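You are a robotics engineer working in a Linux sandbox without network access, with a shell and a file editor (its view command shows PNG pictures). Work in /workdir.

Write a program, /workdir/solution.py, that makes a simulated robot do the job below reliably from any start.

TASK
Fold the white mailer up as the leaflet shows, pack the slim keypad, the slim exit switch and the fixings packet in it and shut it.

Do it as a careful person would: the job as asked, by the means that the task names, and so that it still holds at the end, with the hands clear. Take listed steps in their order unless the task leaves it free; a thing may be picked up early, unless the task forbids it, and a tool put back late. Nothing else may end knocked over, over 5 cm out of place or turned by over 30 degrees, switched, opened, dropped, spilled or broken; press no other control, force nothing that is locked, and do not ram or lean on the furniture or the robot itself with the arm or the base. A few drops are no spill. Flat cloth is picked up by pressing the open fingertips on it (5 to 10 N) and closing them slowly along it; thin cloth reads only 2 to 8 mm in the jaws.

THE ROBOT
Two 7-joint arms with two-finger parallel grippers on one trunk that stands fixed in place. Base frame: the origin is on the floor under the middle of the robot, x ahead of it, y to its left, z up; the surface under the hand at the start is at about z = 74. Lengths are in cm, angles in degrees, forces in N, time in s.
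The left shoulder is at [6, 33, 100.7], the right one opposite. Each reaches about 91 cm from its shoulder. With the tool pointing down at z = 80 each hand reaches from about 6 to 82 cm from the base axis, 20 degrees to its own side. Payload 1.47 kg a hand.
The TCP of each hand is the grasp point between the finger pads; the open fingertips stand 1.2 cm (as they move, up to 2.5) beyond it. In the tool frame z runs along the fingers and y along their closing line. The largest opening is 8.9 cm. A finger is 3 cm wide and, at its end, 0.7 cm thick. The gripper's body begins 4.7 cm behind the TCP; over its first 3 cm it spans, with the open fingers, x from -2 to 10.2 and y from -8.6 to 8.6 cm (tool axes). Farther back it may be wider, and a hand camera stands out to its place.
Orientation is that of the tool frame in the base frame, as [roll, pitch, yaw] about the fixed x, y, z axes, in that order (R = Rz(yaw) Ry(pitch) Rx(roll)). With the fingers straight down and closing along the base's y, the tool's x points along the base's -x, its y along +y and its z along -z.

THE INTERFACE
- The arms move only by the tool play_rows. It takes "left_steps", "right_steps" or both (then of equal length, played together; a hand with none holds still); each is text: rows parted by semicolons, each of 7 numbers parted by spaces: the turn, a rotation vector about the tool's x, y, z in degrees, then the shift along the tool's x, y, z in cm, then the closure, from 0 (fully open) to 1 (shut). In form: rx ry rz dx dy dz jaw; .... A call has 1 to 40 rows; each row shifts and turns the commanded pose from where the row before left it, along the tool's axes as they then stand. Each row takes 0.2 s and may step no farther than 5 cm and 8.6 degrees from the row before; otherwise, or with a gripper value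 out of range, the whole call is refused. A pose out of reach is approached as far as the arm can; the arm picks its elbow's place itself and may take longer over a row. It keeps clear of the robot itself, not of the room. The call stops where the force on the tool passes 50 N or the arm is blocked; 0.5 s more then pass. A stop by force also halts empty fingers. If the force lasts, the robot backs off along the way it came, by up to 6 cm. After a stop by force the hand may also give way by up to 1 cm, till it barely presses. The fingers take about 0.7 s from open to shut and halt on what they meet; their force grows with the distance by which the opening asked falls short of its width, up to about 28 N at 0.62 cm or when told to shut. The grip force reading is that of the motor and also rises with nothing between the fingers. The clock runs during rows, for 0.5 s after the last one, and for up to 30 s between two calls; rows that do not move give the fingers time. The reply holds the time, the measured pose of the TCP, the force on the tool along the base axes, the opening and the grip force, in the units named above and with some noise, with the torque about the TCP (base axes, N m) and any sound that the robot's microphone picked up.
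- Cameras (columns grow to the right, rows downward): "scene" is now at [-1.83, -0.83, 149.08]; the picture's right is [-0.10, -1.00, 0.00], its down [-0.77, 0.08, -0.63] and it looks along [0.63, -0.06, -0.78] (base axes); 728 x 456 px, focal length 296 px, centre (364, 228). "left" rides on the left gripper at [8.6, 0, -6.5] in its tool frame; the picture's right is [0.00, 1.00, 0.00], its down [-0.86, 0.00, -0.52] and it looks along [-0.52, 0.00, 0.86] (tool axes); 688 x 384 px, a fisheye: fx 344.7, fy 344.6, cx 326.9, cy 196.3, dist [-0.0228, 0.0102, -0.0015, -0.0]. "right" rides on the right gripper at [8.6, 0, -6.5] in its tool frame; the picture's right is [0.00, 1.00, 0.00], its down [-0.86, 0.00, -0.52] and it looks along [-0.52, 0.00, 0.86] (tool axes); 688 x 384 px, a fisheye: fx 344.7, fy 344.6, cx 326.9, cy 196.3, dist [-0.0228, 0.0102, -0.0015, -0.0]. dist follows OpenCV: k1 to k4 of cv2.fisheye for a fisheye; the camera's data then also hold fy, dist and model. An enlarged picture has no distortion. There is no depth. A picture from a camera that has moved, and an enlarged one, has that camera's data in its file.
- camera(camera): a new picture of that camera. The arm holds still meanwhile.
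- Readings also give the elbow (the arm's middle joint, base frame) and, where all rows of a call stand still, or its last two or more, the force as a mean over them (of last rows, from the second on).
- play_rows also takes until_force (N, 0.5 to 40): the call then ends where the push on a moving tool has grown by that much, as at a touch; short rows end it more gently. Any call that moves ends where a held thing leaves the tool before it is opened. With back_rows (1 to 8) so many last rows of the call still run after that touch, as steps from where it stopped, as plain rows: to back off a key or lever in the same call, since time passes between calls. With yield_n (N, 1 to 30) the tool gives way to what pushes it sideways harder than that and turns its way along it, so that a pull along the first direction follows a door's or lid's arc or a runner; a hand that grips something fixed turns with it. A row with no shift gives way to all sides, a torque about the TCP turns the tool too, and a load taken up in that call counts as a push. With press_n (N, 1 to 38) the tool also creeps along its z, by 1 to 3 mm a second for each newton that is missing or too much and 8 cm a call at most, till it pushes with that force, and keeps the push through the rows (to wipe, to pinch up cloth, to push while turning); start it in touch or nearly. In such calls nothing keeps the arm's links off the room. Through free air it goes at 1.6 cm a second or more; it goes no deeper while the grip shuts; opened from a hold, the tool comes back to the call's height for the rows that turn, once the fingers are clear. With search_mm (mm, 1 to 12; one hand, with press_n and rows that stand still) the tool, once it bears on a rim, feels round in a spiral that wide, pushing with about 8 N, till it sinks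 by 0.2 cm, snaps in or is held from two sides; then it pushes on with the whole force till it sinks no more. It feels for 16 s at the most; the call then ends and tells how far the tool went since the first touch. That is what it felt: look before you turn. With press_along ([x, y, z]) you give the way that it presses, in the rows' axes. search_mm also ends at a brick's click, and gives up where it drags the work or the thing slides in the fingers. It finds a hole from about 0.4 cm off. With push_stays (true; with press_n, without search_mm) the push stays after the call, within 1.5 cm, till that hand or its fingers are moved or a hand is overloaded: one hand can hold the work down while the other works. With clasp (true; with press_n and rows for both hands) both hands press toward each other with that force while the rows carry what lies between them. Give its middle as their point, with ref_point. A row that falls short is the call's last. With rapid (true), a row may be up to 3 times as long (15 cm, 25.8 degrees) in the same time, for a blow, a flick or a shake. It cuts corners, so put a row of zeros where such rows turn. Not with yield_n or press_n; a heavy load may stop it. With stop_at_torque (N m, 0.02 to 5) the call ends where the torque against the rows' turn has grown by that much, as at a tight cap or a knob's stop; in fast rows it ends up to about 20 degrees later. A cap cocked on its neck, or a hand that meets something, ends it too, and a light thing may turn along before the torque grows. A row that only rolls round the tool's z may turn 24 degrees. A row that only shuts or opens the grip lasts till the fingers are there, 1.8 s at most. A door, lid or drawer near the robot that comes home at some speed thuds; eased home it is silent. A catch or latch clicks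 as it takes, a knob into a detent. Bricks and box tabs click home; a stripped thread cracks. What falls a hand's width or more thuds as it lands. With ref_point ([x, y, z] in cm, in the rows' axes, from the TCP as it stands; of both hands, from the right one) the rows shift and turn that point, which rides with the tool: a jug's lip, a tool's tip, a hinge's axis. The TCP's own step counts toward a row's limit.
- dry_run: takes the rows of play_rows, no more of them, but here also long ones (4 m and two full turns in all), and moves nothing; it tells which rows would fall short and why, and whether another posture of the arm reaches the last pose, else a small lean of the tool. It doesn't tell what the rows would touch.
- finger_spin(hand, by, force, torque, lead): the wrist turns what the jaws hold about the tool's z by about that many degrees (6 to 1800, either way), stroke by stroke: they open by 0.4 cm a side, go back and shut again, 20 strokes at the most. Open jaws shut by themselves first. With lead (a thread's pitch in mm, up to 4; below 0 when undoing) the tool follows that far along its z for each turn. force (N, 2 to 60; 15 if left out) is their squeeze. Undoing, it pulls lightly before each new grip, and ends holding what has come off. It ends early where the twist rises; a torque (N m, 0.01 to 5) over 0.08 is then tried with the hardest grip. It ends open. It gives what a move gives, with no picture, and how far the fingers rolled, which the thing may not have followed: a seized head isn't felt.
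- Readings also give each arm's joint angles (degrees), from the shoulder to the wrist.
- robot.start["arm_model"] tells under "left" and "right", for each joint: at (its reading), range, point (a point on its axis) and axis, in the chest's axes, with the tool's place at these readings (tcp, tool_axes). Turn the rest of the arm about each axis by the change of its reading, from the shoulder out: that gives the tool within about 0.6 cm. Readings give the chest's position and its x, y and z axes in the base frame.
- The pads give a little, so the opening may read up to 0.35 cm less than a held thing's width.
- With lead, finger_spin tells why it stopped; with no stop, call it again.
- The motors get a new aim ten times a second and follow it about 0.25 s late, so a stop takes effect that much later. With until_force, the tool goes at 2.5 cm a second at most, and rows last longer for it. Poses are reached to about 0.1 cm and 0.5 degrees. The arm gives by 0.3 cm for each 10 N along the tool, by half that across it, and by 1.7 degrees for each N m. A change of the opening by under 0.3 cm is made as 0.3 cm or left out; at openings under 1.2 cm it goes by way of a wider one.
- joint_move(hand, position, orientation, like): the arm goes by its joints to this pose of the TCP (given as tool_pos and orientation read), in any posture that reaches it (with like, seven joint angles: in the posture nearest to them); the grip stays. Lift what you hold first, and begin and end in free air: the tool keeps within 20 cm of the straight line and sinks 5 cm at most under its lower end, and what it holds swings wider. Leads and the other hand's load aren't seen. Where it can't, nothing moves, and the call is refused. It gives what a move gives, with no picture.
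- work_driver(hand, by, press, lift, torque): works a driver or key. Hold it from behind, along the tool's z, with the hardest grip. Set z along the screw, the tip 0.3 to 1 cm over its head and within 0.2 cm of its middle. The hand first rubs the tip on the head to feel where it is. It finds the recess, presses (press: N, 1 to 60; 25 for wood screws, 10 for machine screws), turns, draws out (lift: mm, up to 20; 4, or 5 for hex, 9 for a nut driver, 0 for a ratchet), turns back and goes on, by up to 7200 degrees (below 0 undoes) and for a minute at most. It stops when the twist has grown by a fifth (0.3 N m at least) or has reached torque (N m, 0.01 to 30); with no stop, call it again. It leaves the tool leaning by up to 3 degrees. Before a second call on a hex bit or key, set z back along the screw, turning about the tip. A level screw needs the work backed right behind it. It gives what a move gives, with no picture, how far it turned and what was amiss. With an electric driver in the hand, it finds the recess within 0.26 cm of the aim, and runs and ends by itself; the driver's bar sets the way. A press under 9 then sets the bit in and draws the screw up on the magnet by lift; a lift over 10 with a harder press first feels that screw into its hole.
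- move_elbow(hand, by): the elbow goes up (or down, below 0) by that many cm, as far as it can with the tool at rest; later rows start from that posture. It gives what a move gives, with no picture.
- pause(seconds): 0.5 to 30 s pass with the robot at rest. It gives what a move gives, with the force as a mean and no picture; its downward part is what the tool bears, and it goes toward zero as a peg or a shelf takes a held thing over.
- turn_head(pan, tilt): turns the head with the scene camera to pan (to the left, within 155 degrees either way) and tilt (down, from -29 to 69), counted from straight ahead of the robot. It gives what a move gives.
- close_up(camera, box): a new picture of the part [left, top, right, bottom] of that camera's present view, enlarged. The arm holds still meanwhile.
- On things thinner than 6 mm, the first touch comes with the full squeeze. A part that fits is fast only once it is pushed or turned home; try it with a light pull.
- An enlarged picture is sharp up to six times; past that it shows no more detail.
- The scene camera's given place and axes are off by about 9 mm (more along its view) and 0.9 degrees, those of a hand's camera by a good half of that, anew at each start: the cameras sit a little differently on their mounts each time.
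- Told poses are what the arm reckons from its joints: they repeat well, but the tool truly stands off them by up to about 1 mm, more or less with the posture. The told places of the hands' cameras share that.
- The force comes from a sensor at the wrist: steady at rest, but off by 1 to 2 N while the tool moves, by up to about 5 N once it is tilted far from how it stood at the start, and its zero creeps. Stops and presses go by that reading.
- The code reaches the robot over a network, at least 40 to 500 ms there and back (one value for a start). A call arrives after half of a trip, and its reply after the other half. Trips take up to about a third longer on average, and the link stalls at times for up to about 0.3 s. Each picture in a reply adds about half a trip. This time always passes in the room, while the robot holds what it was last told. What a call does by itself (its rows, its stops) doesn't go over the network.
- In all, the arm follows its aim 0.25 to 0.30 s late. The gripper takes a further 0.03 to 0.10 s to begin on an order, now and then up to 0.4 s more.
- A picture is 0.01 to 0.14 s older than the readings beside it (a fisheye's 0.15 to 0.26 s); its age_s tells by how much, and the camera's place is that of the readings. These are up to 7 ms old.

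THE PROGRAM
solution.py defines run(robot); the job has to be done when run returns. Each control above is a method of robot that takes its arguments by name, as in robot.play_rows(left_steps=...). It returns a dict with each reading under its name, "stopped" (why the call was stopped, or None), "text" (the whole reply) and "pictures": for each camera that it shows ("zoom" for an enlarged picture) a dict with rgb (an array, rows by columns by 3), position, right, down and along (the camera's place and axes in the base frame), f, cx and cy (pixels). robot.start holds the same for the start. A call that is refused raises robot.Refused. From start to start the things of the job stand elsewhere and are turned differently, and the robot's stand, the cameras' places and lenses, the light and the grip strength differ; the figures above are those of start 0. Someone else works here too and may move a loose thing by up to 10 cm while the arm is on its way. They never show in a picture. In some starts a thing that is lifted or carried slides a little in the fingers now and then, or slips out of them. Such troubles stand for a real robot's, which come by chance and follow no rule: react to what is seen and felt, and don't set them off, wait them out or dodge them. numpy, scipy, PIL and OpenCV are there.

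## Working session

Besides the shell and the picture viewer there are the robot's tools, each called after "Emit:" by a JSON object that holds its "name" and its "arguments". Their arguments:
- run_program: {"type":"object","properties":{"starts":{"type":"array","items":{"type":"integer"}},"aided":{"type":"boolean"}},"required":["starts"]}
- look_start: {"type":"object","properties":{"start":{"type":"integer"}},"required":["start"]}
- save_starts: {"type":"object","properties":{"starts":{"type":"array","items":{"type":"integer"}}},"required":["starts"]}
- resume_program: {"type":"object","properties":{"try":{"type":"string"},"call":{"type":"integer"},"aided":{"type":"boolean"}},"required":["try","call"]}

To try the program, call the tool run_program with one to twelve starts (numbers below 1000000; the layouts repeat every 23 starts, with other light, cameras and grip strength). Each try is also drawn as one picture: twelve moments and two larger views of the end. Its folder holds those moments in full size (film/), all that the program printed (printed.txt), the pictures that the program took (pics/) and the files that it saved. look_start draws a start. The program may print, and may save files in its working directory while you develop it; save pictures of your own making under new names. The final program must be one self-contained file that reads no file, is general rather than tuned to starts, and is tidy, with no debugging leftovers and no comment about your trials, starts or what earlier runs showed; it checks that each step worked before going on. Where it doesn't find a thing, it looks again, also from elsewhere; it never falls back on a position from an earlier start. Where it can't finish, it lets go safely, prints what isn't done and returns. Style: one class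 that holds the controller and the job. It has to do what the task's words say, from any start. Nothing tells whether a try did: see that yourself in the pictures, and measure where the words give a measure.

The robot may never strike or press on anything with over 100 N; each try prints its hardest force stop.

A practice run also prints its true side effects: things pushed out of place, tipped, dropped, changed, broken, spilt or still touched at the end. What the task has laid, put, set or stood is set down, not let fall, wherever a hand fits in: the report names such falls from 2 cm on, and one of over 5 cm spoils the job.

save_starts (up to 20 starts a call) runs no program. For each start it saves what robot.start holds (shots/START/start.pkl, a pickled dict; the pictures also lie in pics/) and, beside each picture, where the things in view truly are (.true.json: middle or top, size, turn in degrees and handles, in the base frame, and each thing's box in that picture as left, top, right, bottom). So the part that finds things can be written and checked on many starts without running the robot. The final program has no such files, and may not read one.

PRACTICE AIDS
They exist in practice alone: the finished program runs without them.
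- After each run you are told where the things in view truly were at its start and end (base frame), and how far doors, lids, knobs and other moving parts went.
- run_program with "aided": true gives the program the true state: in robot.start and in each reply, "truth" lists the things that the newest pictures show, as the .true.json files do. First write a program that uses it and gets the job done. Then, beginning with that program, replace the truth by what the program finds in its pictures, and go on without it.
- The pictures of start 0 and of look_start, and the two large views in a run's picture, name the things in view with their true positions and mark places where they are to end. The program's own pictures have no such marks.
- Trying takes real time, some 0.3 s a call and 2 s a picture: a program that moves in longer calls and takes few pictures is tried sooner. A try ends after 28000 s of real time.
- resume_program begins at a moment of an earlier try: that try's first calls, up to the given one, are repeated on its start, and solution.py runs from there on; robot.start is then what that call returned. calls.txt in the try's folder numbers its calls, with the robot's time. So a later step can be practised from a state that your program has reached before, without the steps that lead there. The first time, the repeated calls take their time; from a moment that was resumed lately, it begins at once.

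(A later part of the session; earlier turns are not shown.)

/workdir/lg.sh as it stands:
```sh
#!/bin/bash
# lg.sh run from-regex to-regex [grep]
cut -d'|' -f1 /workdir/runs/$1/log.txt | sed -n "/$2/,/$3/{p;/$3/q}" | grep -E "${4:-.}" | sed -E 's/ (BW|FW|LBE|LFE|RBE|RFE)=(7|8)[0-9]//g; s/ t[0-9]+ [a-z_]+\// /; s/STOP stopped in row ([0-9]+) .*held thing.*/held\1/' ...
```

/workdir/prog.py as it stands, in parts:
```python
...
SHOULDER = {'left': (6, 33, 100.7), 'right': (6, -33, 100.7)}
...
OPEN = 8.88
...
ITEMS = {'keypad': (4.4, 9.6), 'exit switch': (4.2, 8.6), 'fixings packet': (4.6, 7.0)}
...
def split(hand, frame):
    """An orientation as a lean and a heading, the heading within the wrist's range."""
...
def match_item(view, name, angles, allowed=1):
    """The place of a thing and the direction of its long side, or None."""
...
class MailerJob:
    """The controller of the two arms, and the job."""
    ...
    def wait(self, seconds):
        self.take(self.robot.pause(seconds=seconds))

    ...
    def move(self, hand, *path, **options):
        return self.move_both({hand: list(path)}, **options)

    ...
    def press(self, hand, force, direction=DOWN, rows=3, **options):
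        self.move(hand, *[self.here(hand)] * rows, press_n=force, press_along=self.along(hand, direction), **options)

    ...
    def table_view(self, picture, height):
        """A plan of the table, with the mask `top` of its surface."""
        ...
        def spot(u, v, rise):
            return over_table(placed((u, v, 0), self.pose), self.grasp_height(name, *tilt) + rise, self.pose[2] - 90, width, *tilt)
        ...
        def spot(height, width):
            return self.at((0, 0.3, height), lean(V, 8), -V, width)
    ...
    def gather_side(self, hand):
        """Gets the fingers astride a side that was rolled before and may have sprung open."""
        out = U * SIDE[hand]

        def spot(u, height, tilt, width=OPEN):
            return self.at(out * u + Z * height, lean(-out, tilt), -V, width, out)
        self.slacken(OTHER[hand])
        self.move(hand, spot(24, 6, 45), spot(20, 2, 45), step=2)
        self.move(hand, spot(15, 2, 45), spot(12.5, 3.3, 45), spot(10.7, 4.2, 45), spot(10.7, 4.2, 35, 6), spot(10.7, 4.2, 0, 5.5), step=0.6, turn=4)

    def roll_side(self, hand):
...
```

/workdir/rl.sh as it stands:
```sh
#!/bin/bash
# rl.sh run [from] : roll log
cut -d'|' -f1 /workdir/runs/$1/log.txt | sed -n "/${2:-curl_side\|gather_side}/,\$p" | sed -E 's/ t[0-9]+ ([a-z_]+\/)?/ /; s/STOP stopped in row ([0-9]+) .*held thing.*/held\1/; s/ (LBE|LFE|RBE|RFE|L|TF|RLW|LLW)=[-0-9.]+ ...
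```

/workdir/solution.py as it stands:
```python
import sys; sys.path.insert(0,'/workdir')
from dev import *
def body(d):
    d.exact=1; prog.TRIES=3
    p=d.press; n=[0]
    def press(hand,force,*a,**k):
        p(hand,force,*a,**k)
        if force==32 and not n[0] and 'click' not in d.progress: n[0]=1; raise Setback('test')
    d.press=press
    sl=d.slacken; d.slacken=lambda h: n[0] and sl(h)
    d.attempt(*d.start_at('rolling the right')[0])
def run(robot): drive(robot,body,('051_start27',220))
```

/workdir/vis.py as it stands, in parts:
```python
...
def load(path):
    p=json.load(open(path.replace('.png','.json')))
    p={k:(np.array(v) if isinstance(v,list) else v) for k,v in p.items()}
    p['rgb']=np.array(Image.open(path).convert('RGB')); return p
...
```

```bash
cd /workdir && r=$(ls runs | tail -1); echo $r; ./rl.sh $r 'anchor' | sed -n '/RETREAT/,$p' | sed -n '/slacken/,$p' | grep -E 'press|RETREAT|click|SEE' | head -16; echo; ./lg.sh 051_start25 'STEP packing the keypad' 'NOTHING' 'pick|RETREAT|JUMP|STEP' | head -14; grep -E "JUMP" runs/051_start25/log.txt | grep -v 'white mailer' | head
```

```text
056_start27
269 press:418 R[10.0 0.1 0.3] F[0.8 -0.5 0.5] w0.92 g3 FW=83.5 RIW=117.1 ROW=90.3 RWT=62.6 held4
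270 press:418 R[9.9 0.1 0.2] F[9.4 -5.5 32.0] w1.15 g9 FW=83.5 RIW=116.0 ROW=90.2 RWT=63.6 
274 press:418 R[10.0 -0.4 0.3] F[12.7 -8.5 31.6] w0.97 g10 FW=83.5 RIW=113.7 ROW=90.1 RWT=66.2 
278 press:418 R[10.0 -0.3 0.3] F[14.4 -8.3 31.5] w0.92 g13 FW=83.5 RIW=111.8 ROW=90.3 RWT=68.2 
282 press:418 R[9.7 -0.8 6.7] F[-0.6 -3.0 12.5] w0.00 g23 RIW=71.4 ROW=52.7 RWT=44.6 
283 press:418 R[9.4 -0.8 6.6] F[-1.9 -5.9 24.3] w0.00 g22 RIW=72.6 ROW=55.1 RWT=43.8 
RETREAT Setback('the tabs have not clicked home')
   SEE find_again:1080 measure  err u 0.08 v 0.00 yaw -0.0
302 press:418 L[-9.9 0.0 0.3] F[-7.5 -7.2 26.3] w0.32 g26 BW=90.3 FW=92.2 
   SEE roll_side:929 measure  err u 0.10 v 0.05 yaw 0.3
   SEE roll_side:930 anchor  err u 0.06 v 0.05 yaw 0.3
311 press:418 R[10.0 0.1 0.3] F[10.0 -6.2 30.5] w0.97 g15 FW=83.6 RIW=117.3 ROW=90.3 RWT=62.4 
314 press:418 R[10.0 0.0 0.2] F[10.4 -6.4 31.8] w1.03 g8 FW=83.6 RIW=115.0 ROW=90.2 RWT=64.8 
318 press:418 R[10.0 0.3 0.3] F[13.4 -7.0 33.3] w0.92 g12 FW=83.6 RIW=112.2 ROW=90.2 RWT=67.7 
322 press:418 R[9.7 -0.5 6.7] F[-1.0 -2.2 11.8] w0.00 g23 RIW=71.9 ROW=53.1 RWT=44.1 
323 press:418 R[9.4 -0.5 6.6] F[-2.4 -5.7 23.7] w0.00 g22 RIW=73.4 ROW=55.8 RWT=42.9 

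STEP packing the keypad @ 398
404 transfer:435 L[-82.4 9.0 9.0] F[-0.4 0.4 0.4] w7.37 g0 M 44.4 -7.5 -90.0 RIW=86 RWT=93 
RETREAT Setback('the keypad is not where it was seen')
424 transfer:435 L[-82.0 9.0 8.9] F[-0.4 0.4 0.3] w7.45 g0 M 44.4 -7.5 -90.0 RIW=86 RWT=93 
RETREAT Setback('the keypad is not where it was seen')
444 transfer:435 L[-82.0 9.4 9.1] F[-0.3 0.2 0.5] w7.56 g0 M 44.4 -7.5 -90.0 RIW=86 RWT=93 
RETREAT Setback('the keypad is not where it was seen')
464 transfer:435 L[-81.8 9.1 9.0] F[-0.5 0.0 0.2] w7.56 g0 M 44.4 -7.5 -90.0 RIW=86 RWT=93 
RETREAT Setback('the keypad is not where it was seen')
484 transfer:435 L[-81.9 9.6 8.9] F[-0.5 0.2 0.0] w7.30 g0 M 44.4 -7.5 -90.0 RIW=86 RWT=93 
RETREAT Setback('the keypad is not where it was seen')
```

```bash
cd /workdir && python - <<'E'
s=open('prog.py').read()
old='''        self.move(hand, spot(15, 2, 45), spot(12.5, 3.3, 45), spot(10.7, 4.2, 45), spot(10.7, 4.2, 35, 6), spot(10.7, 4.2, 0, 5.5), step=0.6, turn=4)
'''
assert old in s
s=s.replace(old,'''        self.move(hand, spot(15, 2, 45), spot(12.5, 3.3, 45), *[spot(10.6, 5.5, 45, width) for width in np.linspace(OPEN, 1.9, 10)], step=0.6)
        self.press(hand, 22, rows=10)
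        self.wait(12)
        self.move(hand, *[spot(10.7, 5.3, 45, width) for width in np.linspace(2.4, 5.5, 6)], spot(10.7, 4.2, 0, 5.5), step=0.6, turn=4)
''')
open('prog.py','w').write(s)
E
sed -i 's/prog.TRIES=3/prog.TRIES=2/' solution.py; ls runs/051_start25/pics | grep left | tail -6
```

```text
503_left.json
503_left.png
524_left.json
524_left.png
544_left.json
544_left.png
```

Emit:
{"name": "resume_program", "arguments": {"try": "051_start27", "call": 219, "aided": true}}

```text
start 27: the program ran to its end; ended at 765 s after 70 calls; force stops 0; side effects: mb box is still touched; mb box left front ear is still touched; mb box left back ear is still touched; mb box left side is still touched; picture: runs/057_start27/film.png
truly, at the start (base frame, cm): white mailer middle [52.4, -5.8, 74.1], turned -53.0 degrees; slim keypad middle [65.2, 32.7, 74.8], turned -139.0 degrees; white mailer inside top [52.7, -5.6, 74.3], turned -53.0 degrees; slim exit switch middle [53.7, -42.8, 74.8], turned 80.0 degrees; fixings packet middle [68.8, -33.7, 74.8], turned -17.0 degrees; white mailer left inner wall middle [40.3, 10.2, 74.1], turned to 0.0 degrees (shut 90.0, open 0.0); white mailer left wall top middle [42.3, 7.6, 74.1], turned to 0.0 degrees (shut 90.0, open 0.0); white mailer left back ear middle [52.0, 9.8, 74.1], turned to 0.0 degrees (shut 90.0, open 0.0); white mailer left outer wall middle [44.3, 4.9, 74.1], turned to 0.0 degrees (shut 90.0, open 0.0); white mailer left lid wing middle [60.1, 14.4, 74.1], turned to 0.0 degrees (shut 90.0, open 0.0); white mailer left front ear middle [37.5, -1.1, 74.1], turned to -0.0 degrees (shut 90.0, open 0.0); white mailer right front ear middle [52.8, -21.5, 74.1], turned to -0.0 degrees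 (shut 90.0, open 0.0); white mailer back wall middle [59.8, -0.3, 74.1], turned to -0.0 degrees (shut 90.0, open 0.0); white mailer front wall middle [45.1, -11.4, 74.1], turned to 0.0 degrees (shut 90.0, open 0.0); white mailer lid middle [67.0, 5.2, 74.1], turned to -0.0 degrees (shut 90.0, open 0.0); white mailer right outer wall middle [60.5, -16.5, 74.1], turned to 0.0 degrees (shut 90.0, open 0.0)
truly, at the end (base frame, cm): white mailer middle [46.5, -8.8, 74.1], turned -98.0 degrees; slim keypad middle [65.2, 32.7, 74.8], turned -139.0 degrees; white mailer inside top [46.9, -8.8, 74.3], turned -98.0 degrees; slim exit switch middle [53.7, -42.8, 74.8], turned 80.0 degrees; fixings packet middle [67.4, -40.3, 74.8], turned 90.0 degrees; white mailer left front ear middle [44.4, 1.6, 77.2], turned to 91.0 degrees (shut 90.0, open 0.0); white mailer left back ear middle [51.5, 0.5, 77.2], turned to 91.5 degrees (shut 90.0, open 0.0); white mailer left outer wall middle [48.4, 4.5, 74.1], turned to 0.0 degrees (shut 90.0, open 0.0); white mailer left wall top middle [48.9, 7.8, 74.2], turned to 0.2 degrees (shut 90.0, open 0.0); white mailer left inner wall middle [49.4, 11.1, 74.2], turned to 0.2 degrees (shut 90.0, open 0.0); white mailer front wall middle [40.3, -7.9, 77.2], turned to 87.4 degrees (shut 90.0, open 0.0); white mailer back wall middle [52.8, -9.7, 77.2], turned to 87.2 degrees (shut 90.0, open 0.0); white mailer left lid wing middle [54.8, 1.6, 86.3], turned to 0.0 degrees (shut 90.0, open 0.0); white mailer right lid wing middle [51.5, -21.1, 86.4], turned to 0.0 degrees (shut 90.0, open 0.0); white mailer lid middle [53.2, -9.7, 86.2], turned to 0.4 degrees (shut 90.0, open 0.0); white mailer right wall top middle [45.1, -18.7, 80.3], turned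 to 87.5 degrees (shut 90.0, open 0.0)
truly, parts that move: white mailer left inner wall turns from 90 (shut) to 0 (open) degrees: 0 at the start, 0 to 0.2 on the way, 0.2 at the end; white mailer left wall top turns from 90 (shut) to 0 (open) degrees: 0 at the start, 0 to 0.2 on the way, 0.2 at the end; white mailer left back ear turns from 90 (shut) to 0 (open) degrees: 0 at the start, 0 to 91.5 on the way, 91.5 at the end; white mailer left outer wall turns from 90 (shut) to 0 (open) degrees: 0 at the start, 0 to 3.3 on the way, 0 at the end; white mailer left lid wing turns from 90 (shut) to 0 (open) degrees: 0 at the start, 0 to 0.1 on the way, 0 at the end; white mailer left front ear turns from 90 (shut) to 0 (open) degrees: -0 at the start, -0 to 91.5 on the way, 91 at the end; white mailer right front ear turns from 90 (shut) to 0 (open) degrees: -0 at the start, -0 to 90.6 on the way, 90.6 at the end; white mailer back wall turns from 90 (shut) to 0 (open) degrees: -0 at the start, -0 to 89.3 on the way, 87.2 at the end
Setback in rolling the right side in: test.
```

```bash
cd /workdir && r=$(ls runs | tail -1); echo $r; ./rl.sh $r 'anchor' | sed -n '/RETREAT/,$p' | sed -n '/slacken/,$p' | head -20
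```

```text
057_start27
264 slacken:739 L[-9.8 -0.0 0.2] F[-3.7 -5.9 26.8] w1.47 g3 BW=80.1 FW=84.2 ROW=50.3 RWT=46.9 
265 gather_side:916 R[16.9 0.1 5.1] F[0.1 -0.1 0.0] w8.88 g0 FW=84.0 RIW=62.9 ROW=50.3 RWT=46.9 
266 gather_side:917 R[9.9 -0.1 6.2] F[1.2 -0.5 -0.4] w1.96 g1 LOW=0.5 RIW=62.9 ROW=87.5 RWT=46.9 
267 press:418 R[9.7 -0.1 4.9] F[1.2 -1.6 22.5] w2.32 g11 RIW=80.2 ROW=88.0 RWT=60.0 
268 wait:340 L[-9.8 -0.1 0.2] F[-2.9 -4.2 25.8] w1.47 g2 R[9.7 -0.1 4.8] F[-0.1 -0.7 20.8] w2.32 g11 RIW=74.2 ROW=87.9 RWT=68.3 
269 gather_side:920 R[8.1 -0.1 3.2] F[0.2 -0.5 0.4] w5.57 g1 FW=83.4 RIW=80.4 ROW=86.2 RWT=48.3 
270 roll_side:935 R[8.5 -0.1 3.4] F[0.6 -0.3 0.5] w4.21 g0 RIW=82.1 ROW=88.8 RWT=52.4 held4
271 roll_side:935 R[8.4 -0.0 1.2] F[3.4 -0.3 3.1] w4.12 g2 FW=83.3 RIW=84.6 ROW=89.5 RWT=61.6 
272 roll_side:937 R[9.8 -0.0 0.9] F[2.2 0.2 -0.1] w1.40 g3 FW=83.3 RIW=110.1 ROW=89.7 RWT=64.8 
273 roll_side:941 R[10.0 -0.1 1.1] F[0.7 0.3 0.5] w0.97 g2 FW=83.3 RIW=113.2 ROW=90.1 RWT=66.7 held7
274 press:418 R[9.9 -0.1 0.2] F[8.9 -7.3 31.8] w1.24 g11 FW=83.3 RIW=111.6 ROW=90.0 RWT=68.1 
275 roll_side:943 R[9.9 -0.1 0.3] F[4.4 -2.3 5.0] w1.15 g2 FW=83.3 RIW=111.1 ROW=90.0 RWT=68.6 held3
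276 roll_side:943 R[9.8 -0.0 0.4] F[-1.0 -0.2 0.5] w1.56 g0 FW=83.3 RIW=106.6 ROW=89.6 RWT=68.4 
277 roll_side:941 R[10.0 -0.2 1.8] F[0.9 -3.1 2.2] w0.97 g6 RIW=110.7 ROW=90.0 RWT=69.4 
278 press:418 R[10.0 0.1 0.2] F[8.7 -5.8 31.4] w0.99 g9 FW=83.3 RIW=108.7 ROW=89.9 RWT=71.3 
279 roll_side:943 R[9.7 0.1 0.1] F[-2.2 2.9 18.1] w1.73 g4 BW=83.3 RIW=108.2 ROW=89.8 RWT=70.7 
280 roll_side:941 R[10.0 -0.6 1.5] F[-1.0 0.0 -0.4] w0.97 g10 FW=83.3 LOW=1.2 RIW=109.4 ROW=89.9 RWT=70.7 held2
281 roll_side:941 R[9.9 -0.6 2.3] F[-3.8 -2.5 -4.0] w1.03 g14 FW=83.3 LOW=3.3 RIW=109.7 ROW=89.9 RWT=70.4 
282 press:418 R[10.0 -0.3 0.3] F[12.8 -8.8 32.5] w0.92 g12 FW=83.3 RIW=108.2 ROW=90.2 RWT=71.9 
283 roll_side:943 R[9.6 -0.2 0.2] F[2.7 -1.8 19.4] w1.79 g8 FW=83.3 RIW=108.0 ROW=89.8 RWT=71.0 
```

View /workdir/runs/051_start25/pics/544_left.png

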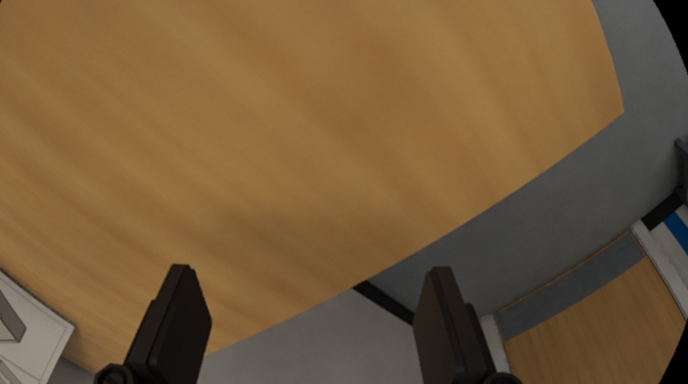

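```bash
cd /workdir && cat > t_find.py <<'E'
import pickle,sys,numpy as np,cv2
from prog import *
P=pickle.load(open(f'runs/{sys.argv[1]}/pics.pkl','rb'))
p=[p for p in P if p[0]>=int(sys.argv[2]) and 'table_picture' in p[1]][0]
n,where,pic,true,pose,fixes,edges=p
j=MailerJob.__new__(MailerJob); j.fixes=fixes
view=j.table_view(pic,0.8)
for name in ITEMS: print(name,match_item(view,name,range(0,180,6),cv2.erode(view['top'],np.ones((5,5)))))
im=np.dstack([view['wood']*.6+view['light'],view['top']*0.3+view['light']*.7,view['dark']+view['light']]).clip(0,1)[::-1,::-1]
a=pic['rgb']; a=cv2.resize(a,(int(a.shape[1]*400/a.shape[0]),400)); im=cv2.resize((im*255).astype(np.uint8),(int(im.shape[1]*400/im.shape[0]),400))
cv2.imwrite('pics/s.png',np.hstack([a,im])[...,::-1])
E
python t_find.py 051_start25 399
```

```text
keypad (array([53.5, 74.8]), 48)
exit switch (array([ 69.6 , -40.35]), 0)
fixings packet (array([ 53.85, -40.  ]), 0)
```

View /workdir/pics/s.png

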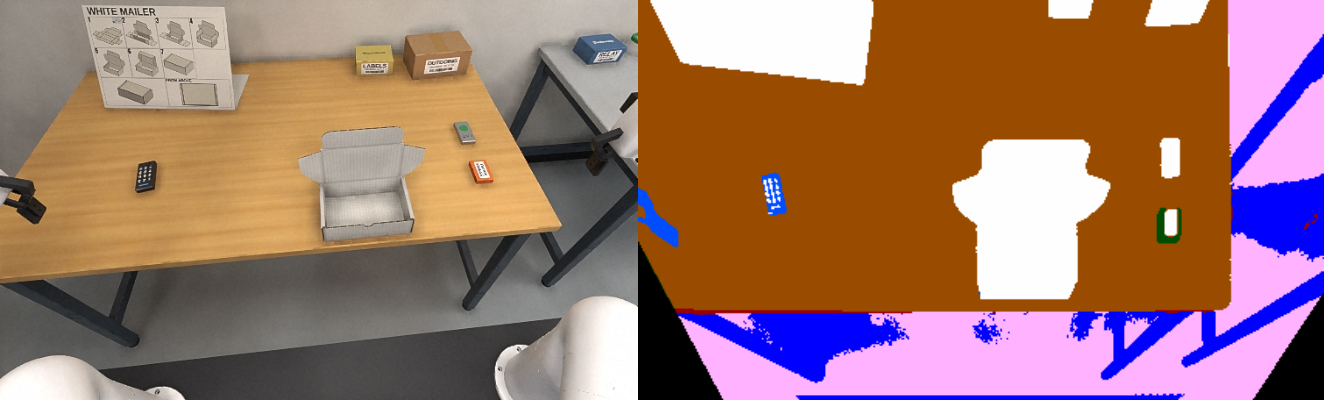

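```bash
cd /workdir && head -12 runs/051_start37/log.txt | cut -d'|' -f1 | cut -c1-150; python - <<'E'
import pickle,sys,numpy as np,cv2,glob,json
from prog import *
P=pickle.load(open('runs/051_start37/pics.pkl','rb'))
j=MailerJob.__new__(MailerJob)
for p in P[:6]:
    n,where,pic,true,pose,fixes,edges=p
    if 'table_picture' not in where: continue
    j.fixes=fixes
    view=j.table_view(pic,0.8)
    print(n,match_item(view,'fixings packet',range(0,180,6),cv2.erode(view['top'],np.ones((5,5)))))
for s in range(23):
    T=json.load(open('shots/%d/pics/000_scene.true.json'%s)); T=T if isinstance(T,list) else T['things']
    out=[]
    for t in T:
        if t['name'].split()[0] in('slim','fixings'):
            c=np.array(t['centre'][:2]); hand='left' if c[1]>-2 else 'right'
            r=np.linalg.norm(c-SHOULDER[hand][:2])
            if r>70: out.append('%s (%.0f,%.0f) a%.0f r%.0f'%(t['name'][5:9],*c,(t['yaw']+90)%180,r))
    if out: print(s,out)
E
```

```text
1 t3 settle_posture/transfer:435 L[-28.9 -25.6 26.0] F[-0.0 0.1 0.1] w8.88 g0 M 55.3 -2.8 -114.5  
2 t7 settle_posture:445 L[-27.8 -22.9 25.8] F[0.1 -0.0 0.0] w8.88 g0 M 55.3 -2.8 -114.5  
3 t9 settle_posture/transfer:435 R[33.1 2.7 26.0] F[-0.1 0.0 0.1] w8.88 g0 M 55.3 -2.8 -114.5  
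4 t10 settle_posture:445 R[30.4 3.7 25.8] F[0.3 0.0 -0.4] w8.88 g0 M 55.3 -2.8 -114.5  
STEP laying out the blank @ 4
5 t13 aside/transfer:435 L[-41.4 -41.7 24.9] F[-0.1 0.2 0.0] w8.88 g0 R[53.6 0.6 24.9] F[-0.2 0.2 0.0] w8.88 g0 M 55.3 -2.8 -114.0  
   SEE prepare/clear_table:616 survey bench [ 43.2  -7.  -90. ]  err u 0.01 v 0.37 yaw -0.1
7 t17 aside/transfer:435 L[-41.4 -41.7 25.0] F[-0.1 0.1 0.0] w8.88 g0 R[53.6 0.6 25.0] F[0.1 0.4 0.0] w8.88 g0 M 55.3 -2.8 -114.0  
9 t20 pick/transfer:435 R[36.0 5.6 9.0] F[-0.0 0.3 0.1] w7.16 g0 M 55.3 -2.8 -114.0  
10 t22 hand_picture/wait:340 L[-41.4 -41.7 25.0] F[-0.2 0.1 0.1] w8.88 g0 R[36.0 5.6 9.0] F[-0.1 0.2 0.1] w7.16 g0 M 55.3 -2.8 -114.0  
12 t24 clear_table/pick:585 R[35.9 5.9 3.5] F[-0.1 0.2 0.0] w7.16 g0 M 55.3 -2.8 -114.0  
13 t25 clear_table/pick:586 R[35.9 6.0 1.0] F[-0.1 0.2 -0.1] w7.16 g0 M 55.3 -2.8 -114.0  
6 (array([ 90.25, -22.15]), 36)
8 (array([ 86.75, -21.45]), 36)
21 (array([ 86.75, -21.45]), 36)
23 (array([ 86.75, -21.1 ]), 42)
2 ['exit (80,-14) a162 r76']
5 ['exit (81,-24) a127 r75']
6 ['gs p (77,-32) a104 r71']
10 ['gs p (76,-26) a172 r70']
13 ['gs p (76,-24) a7 r71']
14 ['gs p (87,-22) a36 r82']
17 ['gs p (80,-8) a151 r78']
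```

```bash
cd /workdir && for s in 26 29; do cut -d'|' -f1 runs/051_start$s/log.txt | sed -n '/STEP shutting/,/RETREAT/p' | sed -E 's/ t[0-9]+ ([a-z_]+\/)?/ /; s/ (LBE|LFE|RBE|RFE|RIW|RWT|LIW|LWT)=[-0-9.]+//g; s/ M [-0-9. ]+ / /' | cut -c1-190 | tail -11; done; grep -n -B1 -A3 'out of reach' runs/051_start25/log.txt | cut -c1-330 | head -8; ./lg.sh 051_start25 'STEP raising the back' 'RETREAT' 'lift_edge|swing|press|raise_back' | tail -12
```

```text
392 press:418 R[2.9 -8.0 6.0] F[2.2 -0.2 6.0] w7.28 g2 
393 shut_lid:972 R[2.9 -8.1 9.8] F[0.4 -0.6 0.7] w7.20 g0 
394 shut_lid:973 R[15.2 -4.8 7.3] F[0.2 -0.9 0.6] w0.00 g20 
395 wait:340 L[-10.9 -1.7 5.9] F[-3.4 -4.2 25.3] w6.28 g9 R[15.2 -4.8 7.3] F[0.2 -1.0 0.6] w0.00 g20 
396 shut_lid:975 R[4.2 -4.5 7.3] F[0.4 -0.9 0.8] w0.00 g20 
397 shut_lid:977 R[4.1 -4.6 13.3] F[0.5 -1.1 0.6] w0.00 g20 
STEP clearing the hands @ 397
398 back_off:756 L[-11.0 -1.7 6.0] F[-1.5 -0.1 2.8] w5.96 g0 STOP stopped in row 3 (left hand): the held thing left the tool; the commanded pose is now the  
399 back_off:756 L[-15.0 -1.8 14.8] F[-0.2 -0.2 -0.3] w5.96 g0 
400 transfer:435 L[-54.1 -11.7 23.9] F[-0.2 -0.0 -0.6] w8.68 g0 R[40.1 -7.2 23.3] F[0.5 -0.8 0.6] w7.96 g0 right hand out of reach, approached as far as the arm can: row 34 (row 34: joint 3,
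RETREAT Setback('a pose is out of reach')
372 press:418 R[2.9 -7.8 6.1] F[0.4 -0.9 3.6] w7.29 g1 
373 shut_lid:972 R[2.9 -7.7 10.1] F[-0.4 -0.9 1.2] w7.29 g0 
374 shut_lid:973 R[15.1 -4.5 7.3] F[-0.6 -1.2 1.3] w0.00 g23 
375 wait:340 L[-11.1 -1.8 5.9] F[-4.5 -3.7 25.4] w6.32 g8 R[15.1 -4.5 7.3] F[-0.5 -1.1 1.2] w0.00 g23 
376 shut_lid:975 R[4.1 -4.5 7.2] F[-0.4 -1.2 1.2] w0.00 g22 
377 shut_lid:977 R[4.1 -4.5 13.3] F[-0.5 -1.0 1.1] w0.00 g23 
STEP clearing the hands @ 377
378 back_off:756 L[-13.0 -2.2 9.0] F[-1.8 1.1 0.3] w5.99 g0 STOP stopped in row 6 (left hand): the held thing left the tool; the commanded pose is now the  
379 back_off:756 L[-15.3 -1.9 14.8] F[-1.7 1.1 0.7] w5.99 g0 
380 transfer:435 L[-55.4 -8.9 23.9] F[-0.4 0.3 0.2] w8.72 g0 R[38.9 -10.7 23.5] F[-0.6 -1.0 1.4] w7.91 g0 right hand out of reach, approached as far as the arm can: row 35 (row 35: joint 3, 
RETREAT Setback('a pose is out of reach')
27-30 t71 clear_table/pick:592 R[-50.8 10.7 3.4] F[-0.3 0.1 -0.5] w4.56 g16 M 69.4 21.3 83.0  |  q-122 -32 127 119 27 52 -46
28:31 t76 prepare/clear_table:631 R[-61.6 7.3 3.6] F[0.1 -0.2 -0.4] w4.56 g16 M 69.4 21.3 83.0  right hand out of reach, approached as far as the arm can: row 20 (row 20: joint 1, 7 at its end (1 is at the shoulder); short by 0.6 cm and 6.0 degre |  q-175 -16 169 131 4 27 -175
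29:RETREAT Setback('a pose is out of reach')
30-32 t82 put_back/transfer:435 R[-50.9 10.6 3.4] F[0.1 -0.3 -0.5] w4.56 g16 M 69.4 21.3 83.0  |  q-129 -28 134 119 22 50 -42
31-33 t83 put_back/set_down:597 R[-50.9 10.6 1.2] F[0.0 -0.2 -0.2] w4.56 g16 M 69.4 21.3 83.0  |  q-129 -31 135 120 24 47 -43
32-34 t85 set_down/touch:411 R[-50.9 10.6 0.5] F[0.2 -0.3 0.4] w4.56 g16 M 69.4 21.3 83.0  |  q-130 -32 136 120 25 46 -44
186 touch:411 R[5.3 25.8 0.2] F[0.2 -0.0 0.1] w8.66 g0 M 43.1 -7.3 -88.5  
187 press:418 R[5.3 25.1 0.5] F[-0.5 9.8 -0.6] w8.85 g4 M 43.0 -7.3 -89.1 TF=4 
188 swing:762 R[5.2 24.8 2.3] F[0.5 10.6 -1.2] w8.85 g4 M 42.9 -7.3 -89.6 TF=18 
189 swing:762 R[5.0 20.7 3.3] F[0.1 0.2 -0.3] w8.66 g0 M 42.9 -7.3 -89.6 TF=6 
190 wait:340 L[-2.0 12.5 0.5] F[-6.3 -7.9 30.6] w9.01 g9 R[5.0 20.7 3.3] F[0.1 0.1 -0.1] w8.66 g0 M 42.9 -7.3 -89.6 TF=6 
191 lift_edge:773 R[5.1 22.9 2.1] F[0.1 -0.2 -0.2] w8.66 g0 M 42.9 -7.3 -89.4 TF=6 
192 t485 raise_back:787 R[5.0 26.1 0.9] F[-0.1 0.1 -0.2] w8.66 g0 M 42.9 -7.3 -89.4 TF=6 
193 press:418 R[5.0 25.1 1.1] F[-1.5 7.2 0.1] w8.82 g4 M 42.9 -7.3 -89.4 TF=9 
194 swing:762 R[5.0 24.4 2.9] F[-1.4 9.7 0.7] w8.85 g6 M 42.9 -7.3 -89.6 TF=30 
195 swing:762 R[5.0 23.4 4.1] F[-1.0 8.6 3.0] w8.89 g5 M 42.9 -7.3 -89.6 TF=46 
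196 t494 raise_back:791 R[5.0 20.6 5.2] F[2.2 8.1 21.1] w8.93 g7 M 42.9 -7.3 -89.6 TF=79 
197 t498 raise_back:792 R[5.1 23.1 3.0] F[2.1 -2.0 24.8] w2.58 g22 M 43.2 -7.5 -88.5 TF=110 
```

```bash
cd /workdir && for r in 051_start25 051_start26 051_start27 051_start29 051_start42 043_start1 043_start14 043_start17 043_start19 043_start2 043_start9; do echo -n "$r: "; sed -n '/STEP raising the back/,/STEP raising the front/p' runs/$r/log.txt | grep -E 'lift_edge/(touch|press|swing)|raise_back/(press|swing)' | cut -d'|' -f1 | sed -E 's/.* R\[[-0-9.]+ ([-0-9.]+) ([-0-9.]+)\] F\[[-0-9.]+ ([-0-9.]+) ([-0-9.]+)\].* M [-0-9. ]+(TF=([0-9]+))?.*/\1,\2,f\3,a\6/' | tr '\n' ' '; echo; done;  for r in 051_start25 051_start26 051_start27 051_start29 051_start42 043_start1 043_start14 043_start17 043_start19 043_start2 043_start9; do echo -n "$r: "; sed -n '/STEP raising the right side/,/STEP packing/p' runs/$r/log.txt | grep -E 'lift_edge/(press|swing)|raise_side/lift_edge' | cut -d'|' -f1 | sed -E 's/ (BW|FW|LBE|LFE|RBE|RFE)=[0-9]+//g; s/ RIW=8[0-9]| RWT=9[0-9]//g; s/.* [LR]\[[-0-9.]+ [-0-9.]+ ([-0-9.]+)\] F.* M [-0-9. ]+(.*)/\1:\2/; s/[LR]IW=//; s/ ?[LR]WT=/+/' | tr '\n' ' '; echo; done
```

```text
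051_start25: 25.8,0.2,f-0.0,a 25.1,0.5,f9.8,a4 24.8,2.3,f10.6,a18 20.7,3.3,f0.2,a6 25.1,1.1,f7.2,a9 24.4,2.9,f9.7,a30 23.4,4.1,f8.6,a46 25.8,0.2,f-0.0,a77 22.5,0.2,f0.7,a77 19.3,1.8,f4.5,a108 16.4,3.5,f3.0,a137 23.4,0.6,f0.2,a77 19.8,1.1,f5.1,a93 18.3,2.0,f5.1,a132 
051_start26: 26.0,0.3,f-0.1,a 25.2,0.5,f9.6,a3 24.7,2.3,f9.0,a22 23.1,4.5,f7.0,a51 24.6,1.2,f5.6,a28 23.3,2.8,f6.1,a50 21.9,3.7,f5.1,a67 
051_start27: 26.1,0.3,f-0.7,a 25.2,0.5,f9.8,a4 24.9,2.3,f9.7,a19 21.8,3.7,f-0.2,a12 25.1,1.3,f7.6,a17 24.3,3.0,f8.9,a36 23.2,4.1,f7.1,a54 
051_start29: 26.0,0.2,f-1.2,a 25.2,0.6,f9.4,a4 24.8,2.3,f9.1,a22 23.1,4.5,f7.0,a51 24.5,1.2,f5.4,a29 23.3,2.7,f5.5,a50 21.8,3.5,f4.4,a69 
051_start42: 26.0,0.3,f0.3,a 25.2,0.4,f9.5,a2 24.9,2.2,f10.5,a20 23.2,4.5,f7.7,a50 24.6,1.2,f5.5,a28 23.4,2.8,f7.3,a49 22.0,3.7,f5.9,a67 
043_start1: 25.9,0.2,f0.8,a 25.1,0.5,f9.9,a3 24.8,2.2,f9.2,a21 23.2,4.4,f7.6,a49 24.7,1.2,f6.0,a26 23.6,2.8,f6.9,a46 22.2,3.7,f6.3,a64 
043_start14: 26.0,0.2,f-0.8,a 25.2,0.5,f9.8,a3 24.8,2.2,f9.4,a22 23.2,4.5,f7.2,a51 24.6,1.2,f5.1,a27 23.3,2.7,f6.7,a49 22.0,3.7,f5.6,a66 
043_start17: 26.0,0.2,f0.6,a 25.2,0.5,f10.3,a3 24.8,2.2,f9.4,a21 23.2,4.5,f7.7,a49 24.7,1.2,f4.9,a26 23.6,2.7,f7.1,a47 22.2,3.7,f6.2,a64 
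043_start19: 26.0,0.2,f0.1,a 25.1,0.5,f9.9,a3 24.7,2.2,f9.2,a22 23.0,4.5,f7.6,a51 24.5,1.2,f4.6,a29 23.2,2.8,f6.8,a50 21.8,3.6,f4.9,a68 
043_start2: 26.1,0.3,f-0.6,a 25.3,0.4,f9.3,a2 24.9,2.3,f9.1,a20 23.2,4.5,f7.7,a51 24.6,1.1,f5.6,a29 23.4,2.7,f6.6,a50 22.0,3.6,f5.6,a68 
043_start9: 25.9,0.3,f0.5,a 25.2,0.6,f9.0,a4 24.9,2.3,f9.0,a22 23.2,4.6,f7.4,a52 24.7,1.2,f4.9,a28 23.5,2.8,f6.9,a48 22.2,3.7,f5.7,a66 
051_start25: 0.2: 2.4:9+9  4.8:26+21  3.6:11+7  0.3: 2.3:9+10  4.9:29+19  3.6:12+6  
051_start26: 0.2: 2.4:10+10  4.8:19+28  3.5:6+12  0.3: 2.4:9+9  4.8:26+21  3.6:11+8  
051_start27: 0.2: 2.4:8+8  4.9:17+29  3.6:5+12  
051_start29: 0.2: 2.4:10+10  4.8:30+18  3.6:13+5  0.1: 2.2:9+9  4.8:16+31  3.6:4+13  
051_start42: 0.2: 2.4:9+9  4.8:32+16  3.6:14+3  
043_start1: 0.2: 2.5:9+9  4.9:24+23  3.5:9+9  0.2:112+68  2.3:10+10 RIW=112 RWT=68  4.8:32+16 RIW=112 RWT=68  3.6:14+4 RIW=112 RWT=68  
043_start14: 0.2: 2.3:9+9  4.7:29+19  3.5:12+6  
043_start17: 0.2: 2.4:10+10  4.9:33+16  3.6:14+4  0.3:112+68  2.4:10+10 RIW=112 RWT=68  4.8:32+16 RIW=112 RWT=68  3.6:14+3 RIW=112 RWT=68  
043_start19: 0.2: 2.3:9+9  4.8:32+17  3.5:14+4  0.2:115+65  2.3:9+10 RIW=115 RWT=65  4.8:33+15 RIW=114 RWT=66  3.6:15+3 RIW=114 RWT=66  
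043_start2: 0.3: 2.4:9+9  4.8:18+28  3.6:6+12  0.2:113+67  2.3:9+10 RIW=113 RWT=67  4.8:31+17 RIW=113 RWT=67  3.6:14+4 RIW=113 RWT=67  
043_start9: 0.3: 2.4:10+10  4.9:31+18  3.7:13+5  0.2:112+68  2.4:10+10 RIW=112 RWT=68  4.8:31+18 RIW=112 RWT=68  3.6:14+5 RIW=112 RWT=68  
```

```bash
cd /workdir && sed -n '1,34p' runs/051_start25/log.txt | grep -E '^[0-9]' | sed -E 's/ t[0-9]+ ([a-z_]+\/)?/ /; s/ F\[[^]]*\] w[0-9.]+ g[0-9]+//g; s/ M [-0-9. ]+ .*\|/ /' | cut -c1-150 | sed -n '4,27p'; sed -n '35,75p' runs/051_start25/log.txt | grep -E 'pick|clear_table|set_down' | grep -E '^[0-9]' | sed -E 's/ t[0-9]+ ([a-z_]+\/)?/ /; s/ F\[[^]]*\] w[0-9.]+ g[0-9]+//g; s/ M [-0-9. ]+ .*\|/ /' | cut -c1-150 | head -14; cat kin.py | head -60
```

```text
4 settle_posture:445 R[-55.7 17.1 25.8]   q-90 53 117 122 -45 90 -140
5 transfer:435 L[26.1 38.9 24.9] R[-77.0 26.2 25.1]   q-123 75 127 131 -54 105 -161 -123 75 127 131 -53 106 -162
7 transfer:435 L[26.2 38.9 25.0] R[-77.1 26.1 25.0]   q-123 75 127 131 -54 106 -162 -122 75 127 131 -54 106 -162
9 transfer:435 R[-33.9 -13.9 9.4]   q-9 72 68 52 -76 75 -122
10 wait:340 L[26.2 38.9 25.0] R[-33.9 -13.9 9.4]   q-123 75 127 131 -54 106 -162 -9 72 68 52 -76 75 -122
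12 pick:585 R[-33.7 -15.2 3.8]   q-9 76 63 55 -80 66 -122
13 pick:586 R[-33.6 -15.1 1.3]   q-9 78 62 54 -81 64 -121
14 pick:588 R[-33.7 -15.4 0.8]   q-9 78 62 54 -81 64 -121
15 pick:592 R[-33.7 -15.4 3.8]   q-10 76 65 54 -81 67 -122
16 clear_table:631 R[-61.1 -8.5 3.7]   q-62 67 71 100 -81 52 -144
17 set_down:597 R[-61.1 -8.4 1.5]   q-61 68 69 100 -83 50 -143
18 touch:411 R[-61.1 -8.4 0.8]   q-61 68 68 100 -84 49 -142
19 let_go:604 R[-61.2 -8.2 4.1]   q-62 65 70 100 -80 51 -144
20 transfer:435 L[26.1 38.9 25.0] R[-77.3 26.2 24.8]   q-123 75 127 131 -53 106 -162 -131 65 126 132 -48 96 -168
22 transfer:435 L[26.1 38.9 25.0] R[-77.1 26.2 25.0]   q-123 75 127 131 -54 105 -161 -132 64 126 132 -47 96 -169
24 transfer:435 R[-50.4 10.9 8.9]   q-118 -26 122 118 22 58 -38
25 wait:340 L[26.1 38.9 25.0] R[-50.4 10.9 8.9]   q-123 75 127 131 -54 105 -162 -118 -26 122 118 22 58 -38
27 pick:585 R[-50.8 10.6 3.6]   q-124 -32 128 119 27 51 -46
28 pick:586 R[-50.8 10.4 1.1]   q-126 -35 131 119 31 48 -48
29 pick:588 R[-50.8 10.6 0.5]   q-125 -35 131 120 30 48 -47
30 pick:592 R[-50.8 10.7 3.4]   q-122 -32 127 119 27 52 -46
31 clear_table:631 R[-61.6 7.3 3.6]   q-175 -16 169 131 4 27 -175
32 transfer:435 R[-50.9 10.6 3.4]   q-129 -28 134 119 22 50 -42
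33 set_down:597 R[-50.9 10.6 1.2]   q-129 -31 135 120 24 47 -43
52 transfer:435 R[-50.4 11.0 9.0]   q-48 28 61 117 -31 61 0
55 pick:585 R[-50.7 10.7 3.6]   q-44 34 56 118 -39 56 1
56 pick:586 R[-50.8 10.6 1.1]   q-42 37 53 119 -42 53 3
57 pick:588 R[-50.8 10.7 0.5]   q-42 37 53 118 -42 53 3
58 pick:592 R[-50.9 10.8 3.4]   q-44 33 56 118 -38 56 0
59 clear_table:631 R[-62.9 6.9 3.5]   q-81 52 76 126 -68 52 -144
60 set_down:597 R[-62.9 6.9 1.2]   q-78 53 72 125 -71 50 -143
61 touch:411 R[-62.9 6.9 0.5]   q-77 53 71 125 -71 50 -143
62 let_go:604 R[-62.9 7.0 3.9]   q-80 51 76 125 -67 52 -145
import numpy as np, pickle
from scipy.spatial.transform import Rotation as Rot
def rod(a,t):
    K=np.array([[0,-a[2],a[1]],[a[2],0,-a[0]],[-a[1],a[0],0]])
    return np.eye(3)+np.sin(t)*K+(1-np.cos(t))*K@K
class Arm:
    def __init__(s,m,chest=(0,0,100.7)):
        s.at=np.array(m['at']);s.rng=np.array(m['range']);s.pt=np.array(m['point'])+chest
        s.ax=np.array(m['axis']);s.ax/=np.linalg.norm(s.ax,axis=1)[:,None]
        s.tcp=np.array(m['tcp'])+chest;s.R0=Rot.from_matrix(np.array(m['tool_axes']).T).as_matrix()
    def fk(s,q):
        R=np.eye(3);t=np.zeros(3);pts=[];axs=[]
        for i in range(7):
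            pts.append(R@s.pt[i]+t);axs.append(R@s.ax[i])
            Q=rod(s.ax[i],np.radians(q[i]-s.at[i]))
            t=R@(s.pt[i]-Q@s.pt[i])+t;R=R@Q
        return R@s.tcp+t,R@s.R0,np.array(pts),np.array(axs)
    def ik(s,p,R,q,it=60,center=0.0):
        q=np.array(q,float);mid=s.rng.mean(1);half=(s.rng[:,1]-s.rng[:,0])/2
        for k in range(it):
            t,Rt,pts,axs=s.fk(q)
            e=np.r_[p-t,20*Rot.from_matrix(R@Rt.T).as_rotvec()]
            J=np.vstack([np.cross(axs,t-pts).T,20*axs.T])
            Jp=J.T@np.linalg.inv(J@J.T+0.5*np.eye(6))
            dq=np.degrees(Jp@e)
            if center and k<it-10:
                g=-center*((q-mid)/half)**5*10
                dq+=g-Jp@(J@g)
            m=np.abs(dq).max()
            if m>15:dq*=15/m
            q=np.clip(q+dq,s.rng[:,0]+1,s.rng[:,1]-1)
            if not center and np.linalg.norm(e)<0.01:break
        t,Rt,_,_=s.fk(q)
        return q,np.linalg.norm(np.r_[p-t,20*Rot.from_matrix(R@Rt.T).as_rotvec()])
def arms():
    d=pickle.load(open('/workdir/shots/0/start.pkl','rb'))
    return {h:Arm(d['arm_model'][h]) for h in ('left','right')}
if __name__=='__main__':
    A=arms();np.set_printoptions(precision=2,suppress=True)
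    for h in A:
        t,R,p,a=A[h].fk(np.zeros(7));print(h,t,'\n',R,'\n',np.c_[p,a])
    print(A['right'].fk([168.3, -56.2, -125.8, 62.4, -25.2, 105.7, -143.4])[::2])
```

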